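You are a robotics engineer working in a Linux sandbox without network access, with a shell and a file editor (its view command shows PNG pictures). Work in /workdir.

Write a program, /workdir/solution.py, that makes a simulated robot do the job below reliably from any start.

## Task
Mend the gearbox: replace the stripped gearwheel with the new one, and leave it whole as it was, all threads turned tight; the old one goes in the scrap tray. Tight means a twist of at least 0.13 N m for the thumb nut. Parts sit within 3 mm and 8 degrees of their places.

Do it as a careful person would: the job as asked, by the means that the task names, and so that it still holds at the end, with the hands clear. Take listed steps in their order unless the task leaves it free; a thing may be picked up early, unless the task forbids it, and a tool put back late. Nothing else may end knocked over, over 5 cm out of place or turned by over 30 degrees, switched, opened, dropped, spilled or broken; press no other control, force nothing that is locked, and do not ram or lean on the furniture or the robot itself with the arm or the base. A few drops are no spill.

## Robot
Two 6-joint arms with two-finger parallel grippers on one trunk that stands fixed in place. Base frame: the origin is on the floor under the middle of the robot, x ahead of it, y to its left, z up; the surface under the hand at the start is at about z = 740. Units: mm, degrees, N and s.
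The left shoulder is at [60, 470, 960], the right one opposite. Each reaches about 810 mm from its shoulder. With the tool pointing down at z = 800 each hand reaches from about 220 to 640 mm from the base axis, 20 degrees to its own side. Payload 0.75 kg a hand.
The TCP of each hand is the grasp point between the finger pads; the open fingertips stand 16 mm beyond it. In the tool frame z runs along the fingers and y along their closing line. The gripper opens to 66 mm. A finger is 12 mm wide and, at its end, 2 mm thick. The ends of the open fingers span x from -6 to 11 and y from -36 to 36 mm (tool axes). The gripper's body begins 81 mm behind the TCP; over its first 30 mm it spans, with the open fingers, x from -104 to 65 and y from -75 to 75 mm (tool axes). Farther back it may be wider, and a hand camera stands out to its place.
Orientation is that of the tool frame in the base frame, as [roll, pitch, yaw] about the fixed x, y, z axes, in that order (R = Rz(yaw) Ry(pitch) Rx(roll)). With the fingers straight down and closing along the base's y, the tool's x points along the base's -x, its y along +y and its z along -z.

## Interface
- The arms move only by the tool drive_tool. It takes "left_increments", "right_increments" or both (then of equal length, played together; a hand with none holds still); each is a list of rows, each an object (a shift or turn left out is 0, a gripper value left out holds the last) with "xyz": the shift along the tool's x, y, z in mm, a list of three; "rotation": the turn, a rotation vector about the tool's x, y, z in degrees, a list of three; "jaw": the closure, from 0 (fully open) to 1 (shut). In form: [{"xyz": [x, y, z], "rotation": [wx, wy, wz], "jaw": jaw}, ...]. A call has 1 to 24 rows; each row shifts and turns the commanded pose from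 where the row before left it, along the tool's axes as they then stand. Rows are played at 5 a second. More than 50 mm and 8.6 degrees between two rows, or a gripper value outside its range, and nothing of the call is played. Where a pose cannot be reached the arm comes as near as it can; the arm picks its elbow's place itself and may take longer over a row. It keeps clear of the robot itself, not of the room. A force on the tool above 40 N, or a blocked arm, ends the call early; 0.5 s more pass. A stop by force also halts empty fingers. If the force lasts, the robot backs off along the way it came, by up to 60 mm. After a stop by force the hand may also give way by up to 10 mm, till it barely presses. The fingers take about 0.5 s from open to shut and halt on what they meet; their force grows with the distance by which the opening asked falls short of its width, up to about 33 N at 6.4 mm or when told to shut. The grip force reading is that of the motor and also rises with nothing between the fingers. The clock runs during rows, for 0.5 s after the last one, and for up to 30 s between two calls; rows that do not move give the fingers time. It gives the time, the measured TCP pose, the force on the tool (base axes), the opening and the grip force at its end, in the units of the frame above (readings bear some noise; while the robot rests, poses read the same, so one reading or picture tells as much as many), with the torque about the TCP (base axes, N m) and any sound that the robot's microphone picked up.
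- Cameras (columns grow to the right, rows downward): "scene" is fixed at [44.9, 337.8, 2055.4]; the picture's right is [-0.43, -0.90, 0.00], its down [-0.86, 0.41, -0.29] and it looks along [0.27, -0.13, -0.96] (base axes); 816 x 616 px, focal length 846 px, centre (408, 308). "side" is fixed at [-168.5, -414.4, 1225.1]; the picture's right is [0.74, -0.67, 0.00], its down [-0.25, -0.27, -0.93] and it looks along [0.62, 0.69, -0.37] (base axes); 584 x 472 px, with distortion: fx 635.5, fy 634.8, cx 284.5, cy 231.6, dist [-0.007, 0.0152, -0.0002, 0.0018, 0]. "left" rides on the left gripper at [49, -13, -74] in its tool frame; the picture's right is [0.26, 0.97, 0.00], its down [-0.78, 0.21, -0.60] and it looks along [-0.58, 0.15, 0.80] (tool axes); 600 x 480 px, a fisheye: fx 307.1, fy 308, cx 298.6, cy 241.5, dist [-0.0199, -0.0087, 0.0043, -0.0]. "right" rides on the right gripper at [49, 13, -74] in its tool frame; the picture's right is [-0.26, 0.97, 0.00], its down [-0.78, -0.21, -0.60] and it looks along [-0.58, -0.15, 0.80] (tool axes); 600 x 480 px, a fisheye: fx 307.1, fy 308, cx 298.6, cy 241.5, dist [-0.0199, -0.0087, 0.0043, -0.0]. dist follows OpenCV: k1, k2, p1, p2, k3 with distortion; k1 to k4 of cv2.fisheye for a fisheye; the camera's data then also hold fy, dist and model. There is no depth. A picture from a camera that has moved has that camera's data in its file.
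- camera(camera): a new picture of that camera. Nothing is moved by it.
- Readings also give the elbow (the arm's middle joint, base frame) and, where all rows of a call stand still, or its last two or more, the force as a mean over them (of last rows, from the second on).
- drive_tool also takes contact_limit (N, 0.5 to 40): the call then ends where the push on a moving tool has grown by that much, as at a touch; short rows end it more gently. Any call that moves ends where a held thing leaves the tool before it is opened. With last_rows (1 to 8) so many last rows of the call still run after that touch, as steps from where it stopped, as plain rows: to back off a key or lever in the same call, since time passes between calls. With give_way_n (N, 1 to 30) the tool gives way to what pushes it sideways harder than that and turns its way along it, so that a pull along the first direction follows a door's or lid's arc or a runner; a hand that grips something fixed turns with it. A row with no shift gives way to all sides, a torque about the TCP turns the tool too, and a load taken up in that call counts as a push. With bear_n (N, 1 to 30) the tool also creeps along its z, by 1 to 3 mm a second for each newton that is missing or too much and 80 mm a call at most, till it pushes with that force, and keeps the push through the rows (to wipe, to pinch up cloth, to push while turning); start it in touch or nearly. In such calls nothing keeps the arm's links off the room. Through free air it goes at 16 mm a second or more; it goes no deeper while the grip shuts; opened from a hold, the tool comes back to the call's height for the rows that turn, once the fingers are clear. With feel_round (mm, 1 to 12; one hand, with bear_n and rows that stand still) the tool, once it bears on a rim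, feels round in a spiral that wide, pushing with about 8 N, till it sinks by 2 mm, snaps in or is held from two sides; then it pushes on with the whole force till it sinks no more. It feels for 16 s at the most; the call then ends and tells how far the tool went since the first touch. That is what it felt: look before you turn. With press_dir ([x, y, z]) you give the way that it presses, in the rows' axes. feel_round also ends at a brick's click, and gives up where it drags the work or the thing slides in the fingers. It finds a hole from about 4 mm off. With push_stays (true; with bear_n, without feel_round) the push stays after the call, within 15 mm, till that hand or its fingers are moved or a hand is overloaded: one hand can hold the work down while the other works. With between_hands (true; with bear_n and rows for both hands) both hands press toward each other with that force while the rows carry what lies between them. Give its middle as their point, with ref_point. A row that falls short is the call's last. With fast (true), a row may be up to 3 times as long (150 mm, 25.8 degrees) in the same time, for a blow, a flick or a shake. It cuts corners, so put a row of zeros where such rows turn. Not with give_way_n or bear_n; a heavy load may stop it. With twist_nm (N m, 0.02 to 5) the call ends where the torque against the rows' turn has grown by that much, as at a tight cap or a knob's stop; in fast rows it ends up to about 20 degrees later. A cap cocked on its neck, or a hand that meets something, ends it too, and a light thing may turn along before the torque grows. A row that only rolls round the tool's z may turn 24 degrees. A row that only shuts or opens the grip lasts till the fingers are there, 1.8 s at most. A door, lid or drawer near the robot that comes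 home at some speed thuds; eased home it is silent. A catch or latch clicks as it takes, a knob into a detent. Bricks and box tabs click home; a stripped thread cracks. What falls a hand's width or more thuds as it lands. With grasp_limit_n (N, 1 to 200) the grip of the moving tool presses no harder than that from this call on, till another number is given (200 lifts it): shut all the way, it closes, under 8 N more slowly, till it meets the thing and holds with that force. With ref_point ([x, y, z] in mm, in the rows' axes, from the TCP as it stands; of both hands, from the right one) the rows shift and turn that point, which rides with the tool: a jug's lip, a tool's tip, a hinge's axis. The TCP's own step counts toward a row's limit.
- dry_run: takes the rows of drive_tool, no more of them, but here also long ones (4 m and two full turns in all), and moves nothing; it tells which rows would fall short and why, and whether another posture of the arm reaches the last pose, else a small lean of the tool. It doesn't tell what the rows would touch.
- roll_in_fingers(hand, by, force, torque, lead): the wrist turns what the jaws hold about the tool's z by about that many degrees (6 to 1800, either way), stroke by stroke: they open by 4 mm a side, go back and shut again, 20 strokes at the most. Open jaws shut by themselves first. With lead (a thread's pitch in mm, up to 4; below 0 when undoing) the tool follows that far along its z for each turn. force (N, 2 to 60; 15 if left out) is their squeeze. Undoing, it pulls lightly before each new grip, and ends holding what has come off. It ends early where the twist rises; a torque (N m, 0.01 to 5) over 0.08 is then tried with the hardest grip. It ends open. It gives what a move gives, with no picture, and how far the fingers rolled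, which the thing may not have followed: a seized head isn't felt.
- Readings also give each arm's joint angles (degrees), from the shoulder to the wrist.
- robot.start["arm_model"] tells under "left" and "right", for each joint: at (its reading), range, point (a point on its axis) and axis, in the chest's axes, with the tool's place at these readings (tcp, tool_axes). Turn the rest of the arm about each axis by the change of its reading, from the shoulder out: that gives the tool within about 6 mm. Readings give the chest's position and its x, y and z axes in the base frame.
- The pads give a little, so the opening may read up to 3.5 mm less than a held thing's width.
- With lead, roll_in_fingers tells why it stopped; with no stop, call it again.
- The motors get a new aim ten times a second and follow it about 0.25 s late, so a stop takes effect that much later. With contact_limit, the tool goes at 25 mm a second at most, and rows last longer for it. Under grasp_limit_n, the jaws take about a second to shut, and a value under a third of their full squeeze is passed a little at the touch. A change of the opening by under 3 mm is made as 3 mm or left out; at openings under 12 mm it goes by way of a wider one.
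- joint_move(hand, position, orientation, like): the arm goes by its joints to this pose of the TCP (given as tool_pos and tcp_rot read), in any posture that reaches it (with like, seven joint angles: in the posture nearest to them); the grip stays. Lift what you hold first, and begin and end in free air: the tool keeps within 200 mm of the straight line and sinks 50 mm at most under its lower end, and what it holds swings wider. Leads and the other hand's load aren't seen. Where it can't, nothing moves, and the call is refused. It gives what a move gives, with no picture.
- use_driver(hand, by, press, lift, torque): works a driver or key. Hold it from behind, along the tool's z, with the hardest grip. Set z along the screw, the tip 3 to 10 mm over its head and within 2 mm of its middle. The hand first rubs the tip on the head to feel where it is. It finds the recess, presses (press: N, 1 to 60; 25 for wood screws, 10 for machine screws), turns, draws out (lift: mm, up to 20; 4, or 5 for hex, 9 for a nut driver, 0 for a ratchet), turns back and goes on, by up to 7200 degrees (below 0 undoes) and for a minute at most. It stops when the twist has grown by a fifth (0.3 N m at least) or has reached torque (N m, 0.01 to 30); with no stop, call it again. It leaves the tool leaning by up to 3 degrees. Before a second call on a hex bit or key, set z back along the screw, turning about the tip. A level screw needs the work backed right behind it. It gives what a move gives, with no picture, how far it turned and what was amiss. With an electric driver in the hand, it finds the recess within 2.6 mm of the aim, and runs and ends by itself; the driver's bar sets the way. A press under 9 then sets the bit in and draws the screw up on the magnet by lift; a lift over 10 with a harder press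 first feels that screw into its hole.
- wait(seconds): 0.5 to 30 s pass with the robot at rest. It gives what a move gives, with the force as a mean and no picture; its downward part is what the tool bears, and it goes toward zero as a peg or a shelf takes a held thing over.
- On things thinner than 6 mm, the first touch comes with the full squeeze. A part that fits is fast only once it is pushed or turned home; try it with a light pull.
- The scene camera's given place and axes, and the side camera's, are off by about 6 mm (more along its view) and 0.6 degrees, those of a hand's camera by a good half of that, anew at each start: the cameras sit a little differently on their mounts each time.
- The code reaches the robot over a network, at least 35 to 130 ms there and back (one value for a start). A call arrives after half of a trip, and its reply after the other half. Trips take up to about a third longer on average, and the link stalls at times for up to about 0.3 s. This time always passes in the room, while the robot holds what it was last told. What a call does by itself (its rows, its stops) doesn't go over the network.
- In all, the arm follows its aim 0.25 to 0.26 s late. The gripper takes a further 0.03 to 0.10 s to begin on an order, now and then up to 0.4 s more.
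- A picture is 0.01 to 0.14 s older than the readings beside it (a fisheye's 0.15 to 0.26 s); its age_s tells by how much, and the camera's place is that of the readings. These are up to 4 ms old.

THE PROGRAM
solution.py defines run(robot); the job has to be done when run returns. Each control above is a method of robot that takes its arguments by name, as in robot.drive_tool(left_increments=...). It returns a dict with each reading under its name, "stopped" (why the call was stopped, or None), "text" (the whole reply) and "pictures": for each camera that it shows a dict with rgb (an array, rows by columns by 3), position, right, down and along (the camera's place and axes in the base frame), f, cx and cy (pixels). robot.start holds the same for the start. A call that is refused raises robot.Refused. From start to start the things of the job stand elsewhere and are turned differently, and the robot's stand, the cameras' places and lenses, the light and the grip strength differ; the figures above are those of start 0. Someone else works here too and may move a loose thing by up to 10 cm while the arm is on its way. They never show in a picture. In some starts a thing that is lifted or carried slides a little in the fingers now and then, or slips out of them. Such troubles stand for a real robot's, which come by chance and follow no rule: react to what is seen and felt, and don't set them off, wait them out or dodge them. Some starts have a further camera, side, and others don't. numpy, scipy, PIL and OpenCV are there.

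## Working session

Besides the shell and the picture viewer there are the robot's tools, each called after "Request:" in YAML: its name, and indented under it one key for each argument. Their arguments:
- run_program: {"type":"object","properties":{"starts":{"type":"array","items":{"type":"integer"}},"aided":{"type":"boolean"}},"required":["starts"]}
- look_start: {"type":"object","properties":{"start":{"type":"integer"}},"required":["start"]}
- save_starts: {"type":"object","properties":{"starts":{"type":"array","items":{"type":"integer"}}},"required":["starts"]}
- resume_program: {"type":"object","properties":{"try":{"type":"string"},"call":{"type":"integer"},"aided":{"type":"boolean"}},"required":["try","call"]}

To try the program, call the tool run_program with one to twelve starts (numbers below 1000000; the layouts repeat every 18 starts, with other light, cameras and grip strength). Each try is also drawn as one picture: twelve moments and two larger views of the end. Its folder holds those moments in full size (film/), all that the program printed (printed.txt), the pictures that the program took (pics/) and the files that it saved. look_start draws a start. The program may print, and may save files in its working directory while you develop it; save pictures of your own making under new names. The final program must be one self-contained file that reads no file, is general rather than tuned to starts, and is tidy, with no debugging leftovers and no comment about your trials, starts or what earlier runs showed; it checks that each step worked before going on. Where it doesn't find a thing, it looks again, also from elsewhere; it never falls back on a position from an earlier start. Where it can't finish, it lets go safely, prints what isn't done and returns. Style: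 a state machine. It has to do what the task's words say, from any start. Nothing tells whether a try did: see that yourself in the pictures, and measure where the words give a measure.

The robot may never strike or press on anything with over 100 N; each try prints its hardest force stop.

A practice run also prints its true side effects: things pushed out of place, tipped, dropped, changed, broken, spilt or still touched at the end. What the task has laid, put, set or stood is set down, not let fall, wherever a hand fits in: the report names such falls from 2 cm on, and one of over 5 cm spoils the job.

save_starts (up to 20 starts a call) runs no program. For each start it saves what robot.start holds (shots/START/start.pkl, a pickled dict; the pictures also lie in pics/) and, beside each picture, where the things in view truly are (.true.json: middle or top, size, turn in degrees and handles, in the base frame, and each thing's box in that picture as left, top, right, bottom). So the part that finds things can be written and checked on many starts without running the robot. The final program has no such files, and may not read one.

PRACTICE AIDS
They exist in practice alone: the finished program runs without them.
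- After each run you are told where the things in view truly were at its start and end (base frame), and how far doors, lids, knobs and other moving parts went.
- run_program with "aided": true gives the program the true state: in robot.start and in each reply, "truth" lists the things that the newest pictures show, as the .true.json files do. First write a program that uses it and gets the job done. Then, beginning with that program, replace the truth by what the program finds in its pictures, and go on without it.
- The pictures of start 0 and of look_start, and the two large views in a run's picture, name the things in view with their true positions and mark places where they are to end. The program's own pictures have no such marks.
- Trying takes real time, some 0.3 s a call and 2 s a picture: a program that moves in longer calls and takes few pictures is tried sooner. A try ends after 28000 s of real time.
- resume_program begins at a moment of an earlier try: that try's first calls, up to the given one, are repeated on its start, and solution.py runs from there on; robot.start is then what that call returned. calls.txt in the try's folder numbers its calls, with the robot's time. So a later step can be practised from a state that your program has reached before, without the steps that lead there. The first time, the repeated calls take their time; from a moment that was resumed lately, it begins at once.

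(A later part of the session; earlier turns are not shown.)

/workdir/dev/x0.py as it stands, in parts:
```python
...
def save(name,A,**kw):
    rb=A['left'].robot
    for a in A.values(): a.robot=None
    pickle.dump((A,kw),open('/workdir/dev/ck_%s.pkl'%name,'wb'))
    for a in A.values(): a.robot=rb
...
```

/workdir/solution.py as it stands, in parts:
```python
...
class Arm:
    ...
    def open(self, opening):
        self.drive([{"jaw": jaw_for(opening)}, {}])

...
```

Request:
run_program:
  starts: [1009,7351,20486,55555,90817,131072,271829,314160,500003,662607,808019,999983]

```text
start 1009: the program ran to its end; ended at 1110 s after 719 calls; force stops 0; side effects: none; picture: runs/079_start1009/film.png
truly, at the start (base frame, mm): gearbox bed middle [343.0, 23.0, 799.0], turned -62.0 degrees; idler gear middle [335.0, 38.0, 809.0], turned -62.0 degrees; gearwheel middle [495.0, 170.0, 753.0], turned -170.0 degrees; bearing bar middle [343.0, 23.0, 831.0], turned -62.0 degrees; thumb nut middle [314.0, 78.0, 843.0], turned -62.0 degrees; thumb nut middle [372.0, -32.0, 843.0], turned -62.0 degrees; stripped gearwheel middle [351.0, 8.0, 817.0], turned -62.0 degrees; scrap top [419.0, -137.0, 753.0], turned -113.0 degrees; scrap tray middle [419.0, -137.0, 760.0], turned -113.0 degrees; gearbox work board middle [389.0, 4.0, 744.0], turned -78.0 degrees; gearbox leaflet middle [719.0, -9.0, 873.0], turned -91.0 degrees
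truly, at the end (base frame, mm): gearbox bed middle [342.0, 28.0, 799.0], turned -62.0 degrees; idler gear middle [334.0, 43.0, 809.0], turned -62.0 degrees; gearwheel middle [350.0, 13.0, 817.0], turned -56.0 degrees; bearing bar middle [342.0, 28.0, 831.0], turned -62.0 degrees; thumb nut middle [313.0, 83.0, 843.0], turned -133.0 degrees; thumb nut middle [371.0, -27.0, 843.0], turned -18.0 degrees; stripped gearwheel middle [419.0, -137.0, 761.0], turned -126.0 degrees; scrap top [419.0, -138.0, 753.0], turned -114.0 degrees; blue club t-shirt middle [514.0, -465.0, 775.0], its own corners (two of the hem, then the upper outer ends) [[538.0, -525.0, 741.0], [491.0, -474.0, 741.0], [525.0, -359.0, 741.0], [553.0, -440.0, 741.0]], the middle of its top edge [536.0, -449.0, 817.0], 17% lying open; scrap tray middle [419.0, -138.0, 760.0], turned -114.0 degrees
The gearbox is mended, its nuts tightened to 0.25 and 0.23 N m; the stripped gearwheel is in the scrap tray.

start 7351: the program ran to its end; ended at 957 s after 607 calls; force stops 0; side effects: none; picture: runs/079_start7351/film.png
truly, at the start (base frame, mm): gearbox bed middle [347.0, 99.0, 799.0], turned -55.0 degrees; idler gear middle [337.0, 112.0, 809.0], turned -55.0 degrees; gearwheel middle [501.0, 230.0, 757.0], turned -21.0 degrees; bearing bar middle [347.0, 99.0, 831.0], turned -55.0 degrees; thumb nut middle [311.0, 149.0, 843.0], turned -55.0 degrees; thumb nut middle [383.0, 48.0, 843.0], turned -55.0 degrees; stripped gearwheel middle [357.0, 85.0, 817.0], turned -55.0 degrees; scrap top [341.0, -84.0, 753.0], turned 92.0 degrees; scrap tray middle [341.0, -84.0, 760.0], turned 92.0 degrees; gearbox work board middle [352.0, 70.0, 744.0], turned -101.0 degrees; gearbox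 leaflet middle [696.0, 15.0, 873.0], turned -96.0 degrees
truly, at the end (base frame, mm): gearbox bed middle [342.0, 108.0, 799.0], turned -59.0 degrees; idler gear middle [334.0, 123.0, 809.0], turned -60.0 degrees; gearwheel middle [351.0, 94.0, 817.0], turned 25.0 degrees; bearing bar middle [342.0, 109.0, 831.0], turned -59.0 degrees; thumb nut middle [311.0, 162.0, 843.0], turned 155.0 degrees; thumb nut middle [374.0, 55.0, 843.0], turned 60.0 degrees; stripped gearwheel middle [334.0, -76.0, 761.0], turned -63.0 degrees; scrap top [341.0, -84.0, 753.0], turned 92.0 degrees; blue club t-shirt middle [464.0, -465.0, 775.0], its own corners (two of the hem, then the upper outer ends) [[488.0, -525.0, 741.0], [441.0, -474.0, 741.0], [475.0, -359.0, 741.0], [503.0, -440.0, 741.0]], the middle of its top edge [486.0, -449.0, 817.0], 17% lying open; tape measure middle [650.0, 554.0, 773.0], turned -115.0 degrees
The gearbox is mended, its nuts tightened to 0.26 and 0.25 N m; the stripped gearwheel is in the scrap tray.

start 20486: the program ran to its end; ended at 952 s after 591 calls; force stops 0; side effects: none; picture: runs/079_start20486/film.png
truly, at the start (base frame, mm): gearbox bed middle [351.0, 24.0, 799.0], turned -75.0 degrees; idler gear middle [346.0, 41.0, 809.0], turned -75.0 degrees; gearwheel middle [490.0, 141.0, 757.0], turned -158.0 degrees; bearing bar middle [351.0, 24.0, 831.0], turned -75.0 degrees; thumb nut middle [334.0, 84.0, 843.0], turned -75.0 degrees; thumb nut middle [367.0, -35.0, 843.0], turned -75.0 degrees; stripped gearwheel middle [355.0, 8.0, 817.0], turned -75.0 degrees; scrap top [417.0, -156.0, 753.0], turned -91.0 degrees; scrap tray middle [417.0, -156.0, 760.0], turned -91.0 degrees; gearbox work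 board middle [381.0, 13.0, 744.0], turned -91.0 degrees; gearbox leaflet middle [665.0, 92.0, 873.0], turned -95.0 degrees; blue club t-shirt middle [464.0, -465.0, 775.0], its own corners (two of the hem, then the upper outer ends) [[488.0, -525.0, 741.0], [441.0, -474.0, 741.0], [475.0, -359.0, 741.0], [503.0, -440.0, 741.0]], the middle of its top edge [486.0, -449.0, 817.0], 17% lying open
truly, at the end (base frame, mm): gearbox bed middle [350.0, 29.0, 799.0], turned -75.0 degrees; idler gear middle [346.0, 46.0, 809.0], turned -75.0 degrees; gearwheel middle [355.0, 13.0, 817.0], turned -131.0 degrees; bearing bar middle [350.0, 29.0, 831.0], turned -75.0 degrees; thumb nut middle [334.0, 89.0, 843.0], turned -160.0 degrees; thumb nut middle [366.0, -31.0, 843.0], turned -152.0 degrees; stripped gearwheel middle [419.0, -156.0, 761.0], turned -156.0 degrees; scrap top [417.0, -157.0, 753.0], turned -91.0 degrees; blue club t-shirt middle [464.0, -465.0, 775.0], its own corners (two of the hem, then the upper outer ends) [[488.0, -525.0, 741.0], [441.0, -474.0, 741.0], [475.0, -359.0, 741.0], [503.0, -440.0, 741.0]], the middle of its top edge [486.0, -449.0, 817.0], 17% lying open; scrap tray middle [417.0, -157.0, 760.0], turned -91.0 degrees; tape measure middle [650.0, 554.0, 773.0], turned -115.0 degrees
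The gearbox is mended, its nuts tightened to 0.22 and 0.25 N m; the stripped gearwheel is in the scrap tray.

start 55555: the program ran to its end; ended at 1019 s after 668 calls; force stops 0; side effects: none; picture: runs/079_start55555/film.png
truly, at the start (base frame, mm): gearbox bed middle [347.0, 99.0, 799.0], turned -55.0 degrees; idler gear middle [337.0, 112.0, 809.0], turned -55.0 degrees; gearwheel middle [501.0, 230.0, 757.0], turned -21.0 degrees; bearing bar middle [347.0, 99.0, 831.0], turned -55.0 degrees; thumb nut middle [311.0, 149.0, 843.0], turned -55.0 degrees; thumb nut middle [383.0, 48.0, 843.0], turned -55.0 degrees; stripped gearwheel middle [357.0, 85.0, 817.0], turned -55.0 degrees; scrap top [341.0, -84.0, 753.0], turned 92.0 degrees; scrap tray middle [341.0, -84.0, 760.0], turned 92.0 degrees; gearbox work board middle [352.0, 70.0, 744.0], turned -101.0 degrees; gearbox leaflet middle [696.0, 15.0, 873.0], turned -96.0 degrees
truly, at the end (base frame, mm): gearbox bed middle [345.0, 107.0, 799.0], turned -56.0 degrees; idler gear middle [336.0, 121.0, 809.0], turned -56.0 degrees; gearwheel middle [354.0, 92.0, 817.0], turned 28.0 degrees; bearing bar middle [345.0, 107.0, 831.0], turned -57.0 degrees; thumb nut middle [311.0, 158.0, 843.0], turned 64.0 degrees; thumb nut middle [379.0, 55.0, 843.0], turned -58.0 degrees; stripped gearwheel middle [335.0, -76.0, 761.0], turned -65.0 degrees; scrap top [341.0, -84.0, 753.0], turned 92.0 degrees; blue club t-shirt middle [464.0, -465.0, 775.0], its own corners (two of the hem, then the upper outer ends) [[488.0, -525.0, 741.0], [441.0, -474.0, 741.0], [475.0, -359.0, 741.0], [503.0, -440.0, 741.0]], the middle of its top edge [486.0, -449.0, 817.0], 17% lying open; tape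 measure middle [650.0, 554.0, 773.0], turned -115.0 degrees
The gearbox is mended, its nuts tightened to 0.23 and 0.21 N m; the stripped gearwheel is in the scrap tray.

start 90817: the program ran to its end; ended at 1133 s after 785 calls; force stops 0; side effects: none; picture: runs/079_start90817/film.png
truly, at the start (base frame, mm): gearbox bed middle [347.0, 99.0, 799.0], turned -55.0 degrees; idler gear middle [337.0, 112.0, 809.0], turned -55.0 degrees; gearwheel middle [501.0, 230.0, 757.0], turned -21.0 degrees; bearing bar middle [347.0, 99.0, 831.0], turned -55.0 degrees; thumb nut middle [311.0, 149.0, 843.0], turned -55.0 degrees; thumb nut middle [383.0, 48.0, 843.0], turned -55.0 degrees; stripped gearwheel middle [357.0, 85.0, 817.0], turned -55.0 degrees; scrap top [341.0, -84.0, 753.0], turned 92.0 degrees; scrap tray middle [341.0, -84.0, 760.0], turned 92.0 degrees; gearbox work board middle [352.0, 70.0, 744.0], turned -101.0 degrees; gearbox leaflet middle [696.0, 15.0, 873.0], turned -96.0 degrees; tape measure middle [650.0, 554.0, 773.0], turned -115.0 degrees; enamel mug middle [750.0, 464.0, 780.0], turned -40.0 degrees
truly, at the end (base frame, mm): gearbox bed middle [348.0, 105.0, 799.0], turned -58.0 degrees; idler gear middle [339.0, 120.0, 809.0], turned -58.0 degrees; gearwheel middle [357.0, 91.0, 817.0], turned 31.0 degrees; bearing bar middle [348.0, 106.0, 831.0], turned -58.0 degrees; thumb nut middle [316.0, 158.0, 843.0], turned -90.0 degrees; thumb nut middle [381.0, 53.0, 843.0], turned 46.0 degrees; stripped gearwheel middle [337.0, -75.0, 761.0], turned -64.0 degrees; scrap top [341.0, -85.0, 753.0], turned 92.0 degrees; blue club t-shirt middle [464.0, -465.0, 775.0], its own corners (two of the hem, then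 the upper outer ends) [[488.0, -525.0, 741.0], [441.0, -474.0, 741.0], [475.0, -359.0, 741.0], [503.0, -440.0, 741.0]], the middle of its top edge [486.0, -449.0, 817.0], 17% lying open; tape measure middle [650.0, 554.0, 773.0], turned -115.0 degrees
While screwing the thumb nuts tight: the left thumb nut does not get tight.
The gearbox is mended, its nuts tightened to 0.20 and 0.24 N m; the stripped gearwheel is in the scrap tray.

start 131072: the program ran to its end; ended at 1161 s after 742 calls; force stops 0; side effects: none; picture: runs/079_start131072/film.png
truly, at the start (base frame, mm): gearbox bed middle [368.0, 118.0, 799.0], turned -82.0 degrees; idler gear middle [366.0, 135.0, 809.0], turned -82.0 degrees; gearwheel middle [478.0, 288.0, 757.0], turned 34.0 degrees; bearing bar middle [368.0, 118.0, 831.0], turned -82.0 degrees; thumb nut middle [360.0, 180.0, 843.0], turned -82.0 degrees; thumb nut middle [376.0, 57.0, 843.0], turned -82.0 degrees; stripped gearwheel middle [370.0, 102.0, 817.0], turned -82.0 degrees; scrap top [500.0, -20.0, 753.0], turned -113.0 degrees; gearbox work board middle [416.0, 57.0, 744.0], turned -88.0 degrees; scrap tray middle [500.0, -20.0, 760.0], turned -113.0 degrees
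truly, at the end (base frame, mm): gearbox bed middle [365.0, 121.0, 799.0], turned -82.0 degrees; idler gear middle [363.0, 138.0, 809.0], turned -82.0 degrees; gearwheel middle [368.0, 104.0, 817.0], turned 48.0 degrees; bearing bar middle [365.0, 121.0, 831.0], turned -83.0 degrees; thumb nut middle [357.0, 182.0, 843.0], turned -97.0 degrees; thumb nut middle [374.0, 60.0, 843.0], turned -107.0 degrees; stripped gearwheel middle [492.0, -32.0, 761.0], turned -154.0 degrees; scrap top [501.0, -27.0, 753.0], turned -113.0 degrees; blue club t-shirt middle [564.0, -465.0, 775.0], its own corners (two of the hem, then the upper outer ends) [[588.0, -525.0, 741.0], [541.0, -474.0, 741.0], [575.0, -359.0, 741.0], [603.0, -440.0, 741.0]], the middle of its top edge [586.0, -449.0, 817.0], 17% lying open
While screwing the thumb nuts tight: the right thumb nut is not where it was.
While screwing the thumb nuts tight: the gearbox is not where it was.
The gearbox is mended, its nuts tightened to 0.23 and 0.25 N m; the stripped gearwheel is in the scrap tray.

start 271829: the program ran to its end; ended at 1003 s after 637 calls; force stops 0; side effects: none; picture: runs/079_start271829/film.png
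truly, at the start (base frame, mm): gearbox bed middle [407.0, 74.0, 799.0], turned -104.0 degrees; idler gear middle [411.0, 91.0, 809.0], turned -104.0 degrees; gearwheel middle [510.0, 122.0, 757.0], turned -79.0 degrees; bearing bar middle [406.0, 74.0, 831.0], turned -104.0 degrees; thumb nut middle [422.0, 134.0, 843.0], turned -104.0 degrees; thumb nut middle [391.0, 14.0, 843.0], turned -104.0 degrees; stripped gearwheel middle [402.0, 58.0, 817.0], turned -104.0 degrees; scrap top [459.0, -111.0, 753.0], turned -93.0 degrees; gearbox work board middle [428.0, 59.0, 744.0], turned -93.0 degrees; scrap tray middle [459.0, -111.0, 760.0], turned -93.0 degrees; gearbox leaflet middle [763.0, 60.0, 873.0], turned -95.0 degrees
truly, at the end (base frame, mm): gearbox bed middle [402.0, 76.0, 799.0], turned -104.0 degrees; idler gear middle [406.0, 92.0, 809.0], turned -104.0 degrees; gearwheel middle [398.0, 59.0, 817.0], turned -77.0 degrees; bearing bar middle [402.0, 75.0, 831.0], turned -104.0 degrees; thumb nut middle [417.0, 136.0, 843.0], turned 99.0 degrees; thumb nut middle [387.0, 15.0, 843.0], turned 126.0 degrees; stripped gearwheel middle [457.0, -110.0, 761.0], turned -124.0 degrees; scrap top [460.0, -111.0, 753.0], turned -93.0 degrees; blue club t-shirt middle [514.0, -415.0, 775.0], its own corners (two of the hem, then the upper outer ends) [[538.0, -475.0, 741.0], [491.0, -424.0, 741.0], [525.0, -309.0, 741.0], [553.0, -390.0, 741.0]], the middle of its top edge [536.0, -399.0, 817.0], 17% lying open
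The gearbox is mended, its nuts tightened to 0.22 and 0.22 N m; the stripped gearwheel is in the scrap tray.

start 314160: the program ran to its end; ended at 1188 s after 724 calls; force stops 0; side effects: none; picture: runs/079_start314160/film.png
truly, at the start (base frame, mm): gearbox bed middle [466.0, 35.0, 799.0], turned -96.0 degrees; idler gear middle [467.0, 52.0, 809.0], turned -96.0 degrees; gearwheel middle [356.0, 112.0, 757.0], turned -20.0 degrees; bearing bar middle [466.0, 35.0, 831.0], turned -96.0 degrees; thumb nut middle [472.0, 97.0, 843.0], turned -96.0 degrees; thumb nut middle [459.0, -26.0, 843.0], turned -96.0 degrees; stripped gearwheel middle [464.0, 18.0, 817.0], turned -96.0 degrees; scrap top [442.0, -119.0, 753.0], turned -114.0 degrees; scrap tray middle [442.0, -119.0, 760.0], turned -114.0 degrees; gearbox work board middle [426.0, 32.0, 744.0], turned -98.0 degrees; gearbox leaflet middle [781.0, 115.0, 873.0], turned -99.0 degrees
truly, at the end (base frame, mm): gearbox bed middle [460.0, 39.0, 799.0], turned -96.0 degrees; idler gear middle [461.0, 56.0, 809.0], turned -96.0 degrees; gearwheel middle [458.0, 22.0, 817.0], turned -43.0 degrees; bearing bar middle [459.0, 39.0, 831.0], turned -96.0 degrees; thumb nut middle [466.0, 100.0, 843.0], turned -147.0 degrees; thumb nut middle [453.0, -23.0, 843.0], turned 115.0 degrees; stripped gearwheel middle [446.0, -118.0, 761.0], turned -134.0 degrees; scrap top [444.0, -120.0, 753.0], turned -114.0 degrees; blue club t-shirt middle [564.0, -465.0, 775.0], its own corners (two of the hem, then the upper outer ends) [[588.0, -525.0, 741.0], [541.0, -474.0, 741.0], [575.0, -359.0, 741.0], [603.0, -440.0, 741.0]], the middle of its top edge [586.0, -449.0, 817.0], 17%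 lying open; scrap tray middle [444.0, -120.0, 760.0], turned -114.0 degrees
The gearbox is mended, its nuts tightened to 0.24 and 0.23 N m; the stripped gearwheel is in the scrap tray.

start 500003: the program ran to its end; ended at 947 s after 597 calls; force stops 0; side effects: none; picture: runs/079_start500003/film.png
truly, at the start (base frame, mm): gearbox bed middle [326.0, 200.0, 799.0], turned -86.0 degrees; idler gear middle [325.0, 217.0, 809.0], turned -86.0 degrees; gearwheel middle [436.0, 254.0, 757.0], turned -82.0 degrees; bearing bar middle [326.0, 200.0, 831.0], turned -86.0 degrees; thumb nut middle [322.0, 262.0, 843.0], turned -86.0 degrees; thumb nut middle [330.0, 138.0, 843.0], turned -86.0 degrees; stripped gearwheel middle [327.0, 183.0, 817.0], turned -86.0 degrees; scrap top [457.0, -46.0, 753.0], turned -12.0 degrees; gearbox work board middle [395.0, 67.0, 744.0], turned -88.0 degrees; scrap tray middle [457.0, -46.0, 760.0], turned -12.0 degrees; gearbox leaflet middle [684.0, 144.0, 873.0], turned -101.0 degrees
truly, at the end (base frame, mm): gearbox bed middle [317.0, 204.0, 799.0], turned -92.0 degrees; idler gear middle [318.0, 221.0, 809.0], turned -92.0 degrees; gearwheel middle [317.0, 187.0, 817.0], turned -87.0 degrees; bearing bar middle [317.0, 205.0, 831.0], turned -92.0 degrees; thumb nut middle [319.0, 266.0, 843.0], turned 96.0 degrees; thumb nut middle [315.0, 142.0, 843.0], turned -164.0 degrees; stripped gearwheel middle [452.0, -38.0, 761.0], turned -65.0 degrees; scrap top [457.0, -46.0, 753.0], turned -12.0 degrees; blue club t-shirt middle [464.0, -465.0, 775.0], its own corners (two of the hem, then the upper outer ends) [[488.0, -525.0, 741.0], [441.0, -474.0, 741.0], [475.0, -359.0, 741.0], [503.0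, -440.0, 741.0]], the middle of its top edge [486.0, -449.0, 817.0], 17% lying open; tape measure middle [650.0, 554.0, 773.0], turned -115.0 degrees
The gearbox is mended, its nuts tightened to 0.27 and 0.24 N m; the stripped gearwheel is in the scrap tray.

start 662607: the program ran to its end; ended at 1166 s after 723 calls; force stops 0; side effects: none; picture: runs/079_start662607/film.png
truly, at the start (base frame, mm): gearbox bed middle [402.0, 69.0, 799.0], turned -81.0 degrees; idler gear middle [400.0, 86.0, 809.0], turned -81.0 degrees; gearwheel middle [550.0, 230.0, 757.0], turned 35.0 degrees; bearing bar middle [402.0, 69.0, 831.0], turned -81.0 degrees; thumb nut middle [393.0, 130.0, 843.0], turned -81.0 degrees; thumb nut middle [411.0, 8.0, 843.0], turned -81.0 degrees; stripped gearwheel middle [405.0, 52.0, 817.0], turned -81.0 degrees; scrap top [457.0, -85.0, 753.0], turned -96.0 degrees; scrap tray middle [457.0, -85.0, 760.0], turned -96.0 degrees; gearbox work board middle [434.0, 87.0, 744.0], turned -96.0 degrees; gearbox leaflet middle [724.0, 117.0, 873.0], turned -82.0 degrees; blue club t-shirt middle [514.0, -415.0, 775.0], its own corners (two of the hem, then the upper outer ends) [[539.0, -474.0, 741.0], [491.0, -424.0, 741.0], [525.0, -309.0, 741.0], [553.0, -390.0, 741.0]], the middle of its top edge [536.0, -399.0, 817.0], 17% lying open; tape measure middle [700.0, 604.0, 773.0], turned -115.0 degrees
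truly, at the end (base frame, mm): gearbox bed middle [400.0, 71.0, 799.0], turned -81.0 degrees; idler gear middle [398.0, 88.0, 809.0], turned -81.0 degrees; gearwheel middle [403.0, 55.0, 817.0], turned 69.0 degrees; bearing bar middle [400.0, 71.0, 831.0], turned -81.0 degrees; thumb nut middle [391.0, 133.0, 843.0], turned 139.0 degrees; thumb nut middle [410.0, 10.0, 843.0], turned 119.0 degrees; stripped gearwheel middle [452.0, -82.0, 761.0], turned -111.0 degrees; scrap top [455.0, -83.0, 753.0], turned -96.0 degrees; blue club t-shirt middle [514.0, -415.0, 775.0], its own corners (two of the hem, then the upper outer ends) [[539.0, -474.0, 741.0], [491.0, -424.0, 741.0], [525.0, -309.0, 741.0], [553.0, -390.0, 741.0]], the middle of its top edge [536.0, -399.0, 817.0], 17% lying open
While screwing the thumb nuts tight: the right thumb nut is not where it was.
The gearbox is mended, its nuts tightened to 0.23 and 0.23 N m; the stripped gearwheel is in the scrap tray.

start 808019: the program ran to its end; ended at 870 s after 538 calls; force stops 0; side effects: none; picture: runs/079_start808019/film.png
truly, at the start (base frame, mm): gearbox bed middle [326.0, 200.0, 799.0], turned -86.0 degrees; idler gear middle [325.0, 217.0, 809.0], turned -86.0 degrees; gearwheel middle [436.0, 255.0, 757.0], turned -82.0 degrees; bearing bar middle [326.0, 200.0, 831.0], turned -86.0 degrees; thumb nut middle [322.0, 262.0, 843.0], turned -86.0 degrees; thumb nut middle [330.0, 138.0, 843.0], turned -86.0 degrees; stripped gearwheel middle [327.0, 183.0, 817.0], turned -86.0 degrees; scrap top [457.0, -46.0, 753.0], turned -12.0 degrees; gearbox work board middle [395.0, 67.0, 744.0], turned -88.0 degrees; scrap tray middle [457.0, -46.0, 760.0], turned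 -12.0 degrees; tape measure middle [650.0, 554.0, 773.0], turned -115.0 degrees
truly, at the end (base frame, mm): gearbox bed middle [322.0, 202.0, 799.0], turned -89.0 degrees; idler gear middle [321.0, 219.0, 809.0], turned -89.0 degrees; gearwheel middle [322.0, 185.0, 817.0], turned -86.0 degrees; bearing bar middle [322.0, 202.0, 831.0], turned -89.0 degrees; thumb nut middle [321.0, 264.0, 843.0], turned 156.0 degrees; thumb nut middle [323.0, 140.0, 843.0], turned 49.0 degrees; stripped gearwheel middle [451.0, -39.0, 761.0], turned -63.0 degrees; scrap top [457.0, -46.0, 753.0], turned -12.0 degrees; blue club t-shirt middle [464.0, -465.0, 775.0], its own corners (two of the hem, then the upper outer ends) [[489.0, -525.0, 741.0], [441.0, -474.0, 741.0], [475.0, -359.0, 741.0], [503.0, -440.0, 741.0]], the middle of its top edge [486.0, -449.0, 817.0], 17% lying open; tape measure middle [650.0, 554.0, 773.0], turned -115.0 degrees
The gearbox is mended, its nuts tightened to 0.26 and 0.22 N m; the stripped gearwheel is in the scrap tray.

start 999983: the program ran to its end; ended at 1076 s after 649 calls; force stops 0; side effects: none; picture: runs/079_start999983/film.png
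truly, at the start (base frame, mm): gearbox bed middle [406.0, 74.0, 799.0], turned -104.0 degrees; idler gear middle [411.0, 91.0, 809.0], turned -104.0 degrees; gearwheel middle [510.0, 122.0, 757.0], turned -79.0 degrees; bearing bar middle [406.0, 74.0, 831.0], turned -104.0 degrees; thumb nut middle [422.0, 134.0, 843.0], turned -104.0 degrees; thumb nut middle [391.0, 14.0, 843.0], turned -104.0 degrees; stripped gearwheel middle [402.0, 58.0, 817.0], turned -104.0 degrees; scrap top [459.0, -110.0, 753.0], turned -93.0 degrees; scrap tray middle [459.0, -110.0, 760.0], turned -93.0 degrees; gearbox work board middle [428.0, 59.0, 744.0], turned -93.0 degrees; blue club t-shirt middle [514.0, -415.0, 775.0], its own corners (two of the hem, then the upper outer ends) [[539.0, -474.0, 741.0], [491.0, -424.0, 741.0], [525.0, -309.0, 741.0], [553.0, -390.0, 741.0]], the middle of its top edge [536.0, -399.0, 817.0], 17% lying open
truly, at the end (base frame, mm): gearbox bed middle [401.0, 76.0, 799.0], turned -104.0 degrees; idler gear middle [405.0, 92.0, 809.0], turned -104.0 degrees; gearwheel middle [397.0, 59.0, 817.0], turned -75.0 degrees; bearing bar middle [401.0, 76.0, 831.0], turned -104.0 degrees; thumb nut middle [417.0, 136.0, 843.0], turned -174.0 degrees; thumb nut middle [386.0, 15.0, 843.0], turned 168.0 degrees; stripped gearwheel middle [458.0, -109.0, 761.0], turned -123.0 degrees; scrap top [460.0, -111.0, 753.0], turned -93.0 degrees; blue club t-shirt middle [514.0, -415.0, 775.0], its own corners (two of the hem, then the upper outer ends) [[539.0, -474.0, 741.0], [491.0, -424.0, 741.0], [525.0, -309.0, 741.0], [553.0, -390.0, 741.0]], the middle of its top edge [536.0, -399.0, 817.0], 17% lying open
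The gearbox is mended, its nuts tightened to 0.25 and 0.24 N m; the stripped gearwheel is in the scrap tray.
```

```bash
cd /workdir; cmp solution.py dev/cand_076.py && cmp solution.py runs/079_start999983/solution.py && echo same; grep -H "While" runs/07[789]_*/printed.txt | sed 's/; the commanded.*//' | cut -c1-190; echo; grep -l "While" runs/07[789]_*/printed.txt | wc -l; grep -h "tightened to" runs/07[789]_*/printed.txt | grep -oE "0\.[0-9]+" | sort | sed -n '1p;$p'; grep -ihE "thud|crack" runs/07[789]_*/calls.txt | head; head -5 runs/077_start211/calls.txt | cut -c1-200
python - <<'E'
from PIL import Image
import glob
ds=sorted(glob.glob('/workdir/runs/079_*'))
W=Image.new('RGB',(4*400,3*302))
for i,d in enumerate(ds):
    im=Image.open(d+'/film.png').convert('RGB').crop((55,600,585,1000)).resize((400,302))
    W.paste(im,((i%4)*400,(i//4)*302))
W.save('/tmp/ends079.png')
E
```

```text
same
runs/077_start211/printed.txt:While fitting the new gearwheel: the left arm was stopped: stopped in row 6 (left hand): the held thing left the tool
runs/077_start212/printed.txt:While taking the bearing bar off: the left arm was stopped: stopped in row 13 (left hand): the held thing left the tool
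runs/077_start212/printed.txt:While taking the bearing bar off: the left arm was stopped: stopped in row 5 (left hand): the held thing left the tool
runs/077_start212/printed.txt:While taking the bearing bar off: the bearing bar is not where it was.
runs/077_start213/printed.txt:While drawing the gearbox within reach: the new gearwheel is not where it was.
runs/077_start213/printed.txt:While fitting the new gearwheel: the left arm does not find the new gearwheel within its reach.
runs/077_start214/printed.txt:While fitting the bearing bar: the bearing bar is not where it was.
runs/077_start215/printed.txt:While screwing the thumb nuts tight: the left thumb nut does not get tight.
runs/077_start216/printed.txt:While fitting the bearing bar: the bearing bar is not where it was.
runs/077_start219/printed.txt:While fitting the bearing bar: the bearing bar sticks above its seat.
runs/077_start219/printed.txt:While screwing the thumb nuts tight: the left thumb nut is not where it was.
runs/077_start220/printed.txt:While screwing the thumb nuts tight: the gearbox is not where it was.
runs/077_start222/printed.txt:While fitting the bearing bar: the left arm was stopped: stopped in row 5 (left hand): the held thing left the tool
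runs/077_start222/printed.txt:While fitting the bearing bar: the bearing bar stood on a narrow side.
runs/077_start222/printed.txt:While fitting the bearing bar: the left arm was stopped: stopped in row 7 (left hand): the held thing left the tool
runs/078_start223/printed.txt:While screwing the thumb nuts tight: the gearbox is not where it was.
runs/078_start229/printed.txt:While screwing the thumb nuts tight: the right thumb nut is not where it was.
runs/079_start131072/printed.txt:While screwing the thumb nuts tight: the right thumb nut is not where it was.
runs/079_start131072/printed.txt:While screwing the thumb nuts tight: the gearbox is not where it was.
runs/079_start662607/printed.txt:While screwing the thumb nuts tight: the right thumb nut is not where it was.
runs/079_start90817/printed.txt:While screwing the thumb nuts tight: the left thumb nut does not get tight.

14
0.20
0.29
1 0.8 s joint_move
2 4.6 s drive_tool
3 5.8 s drive_tool
4 6.7 s drive_tool
5 6.8 s camera
```

View /tmp/ends079.png

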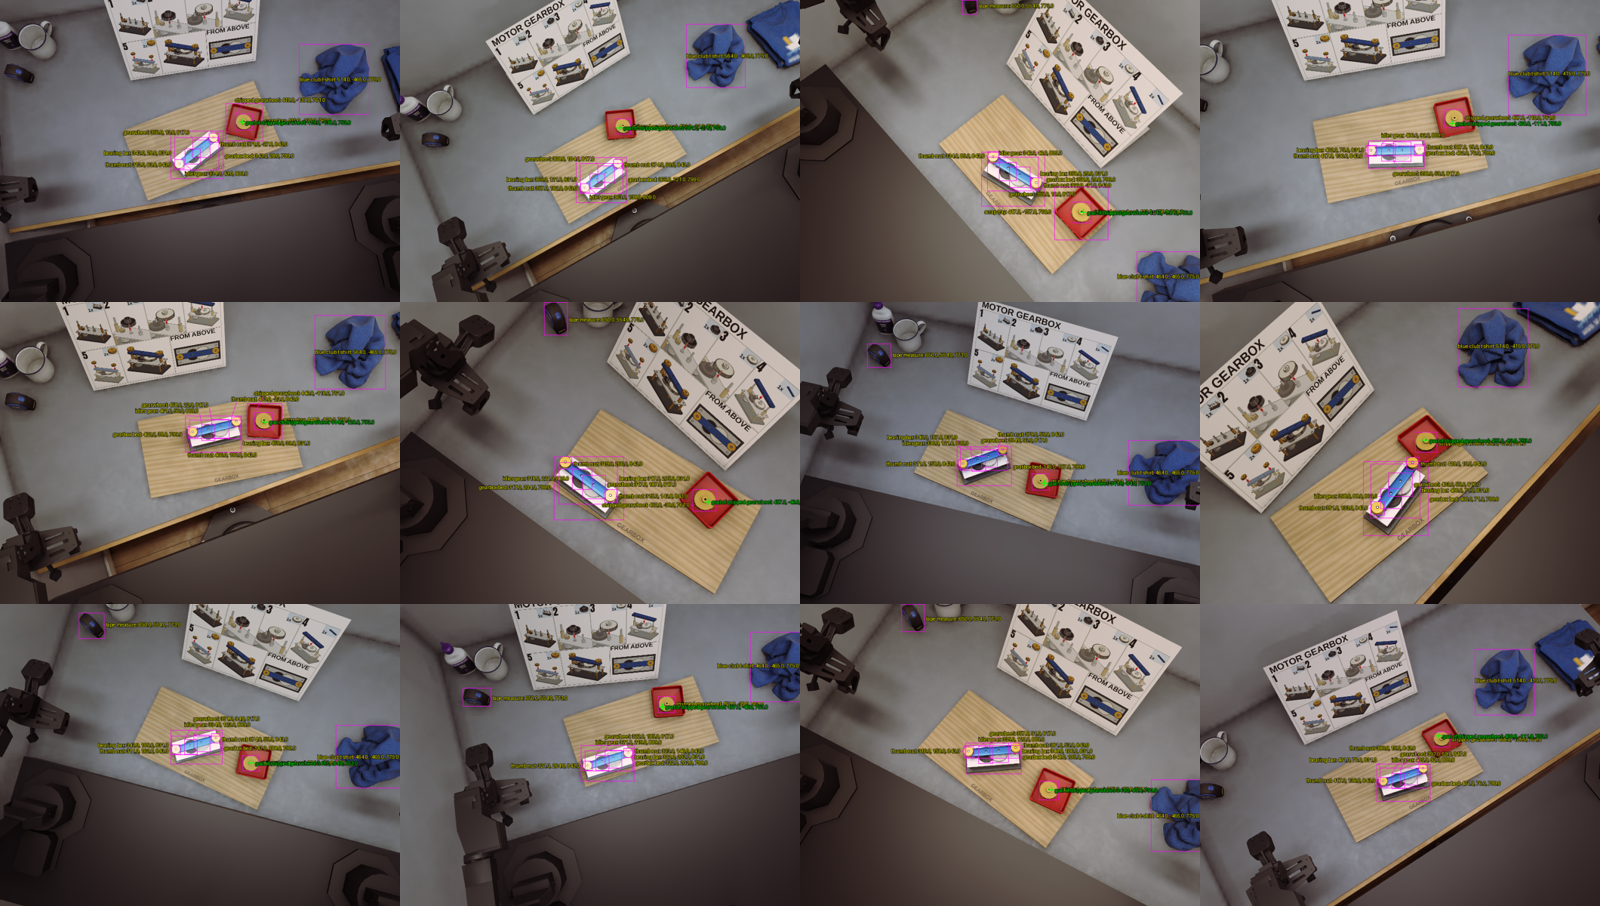

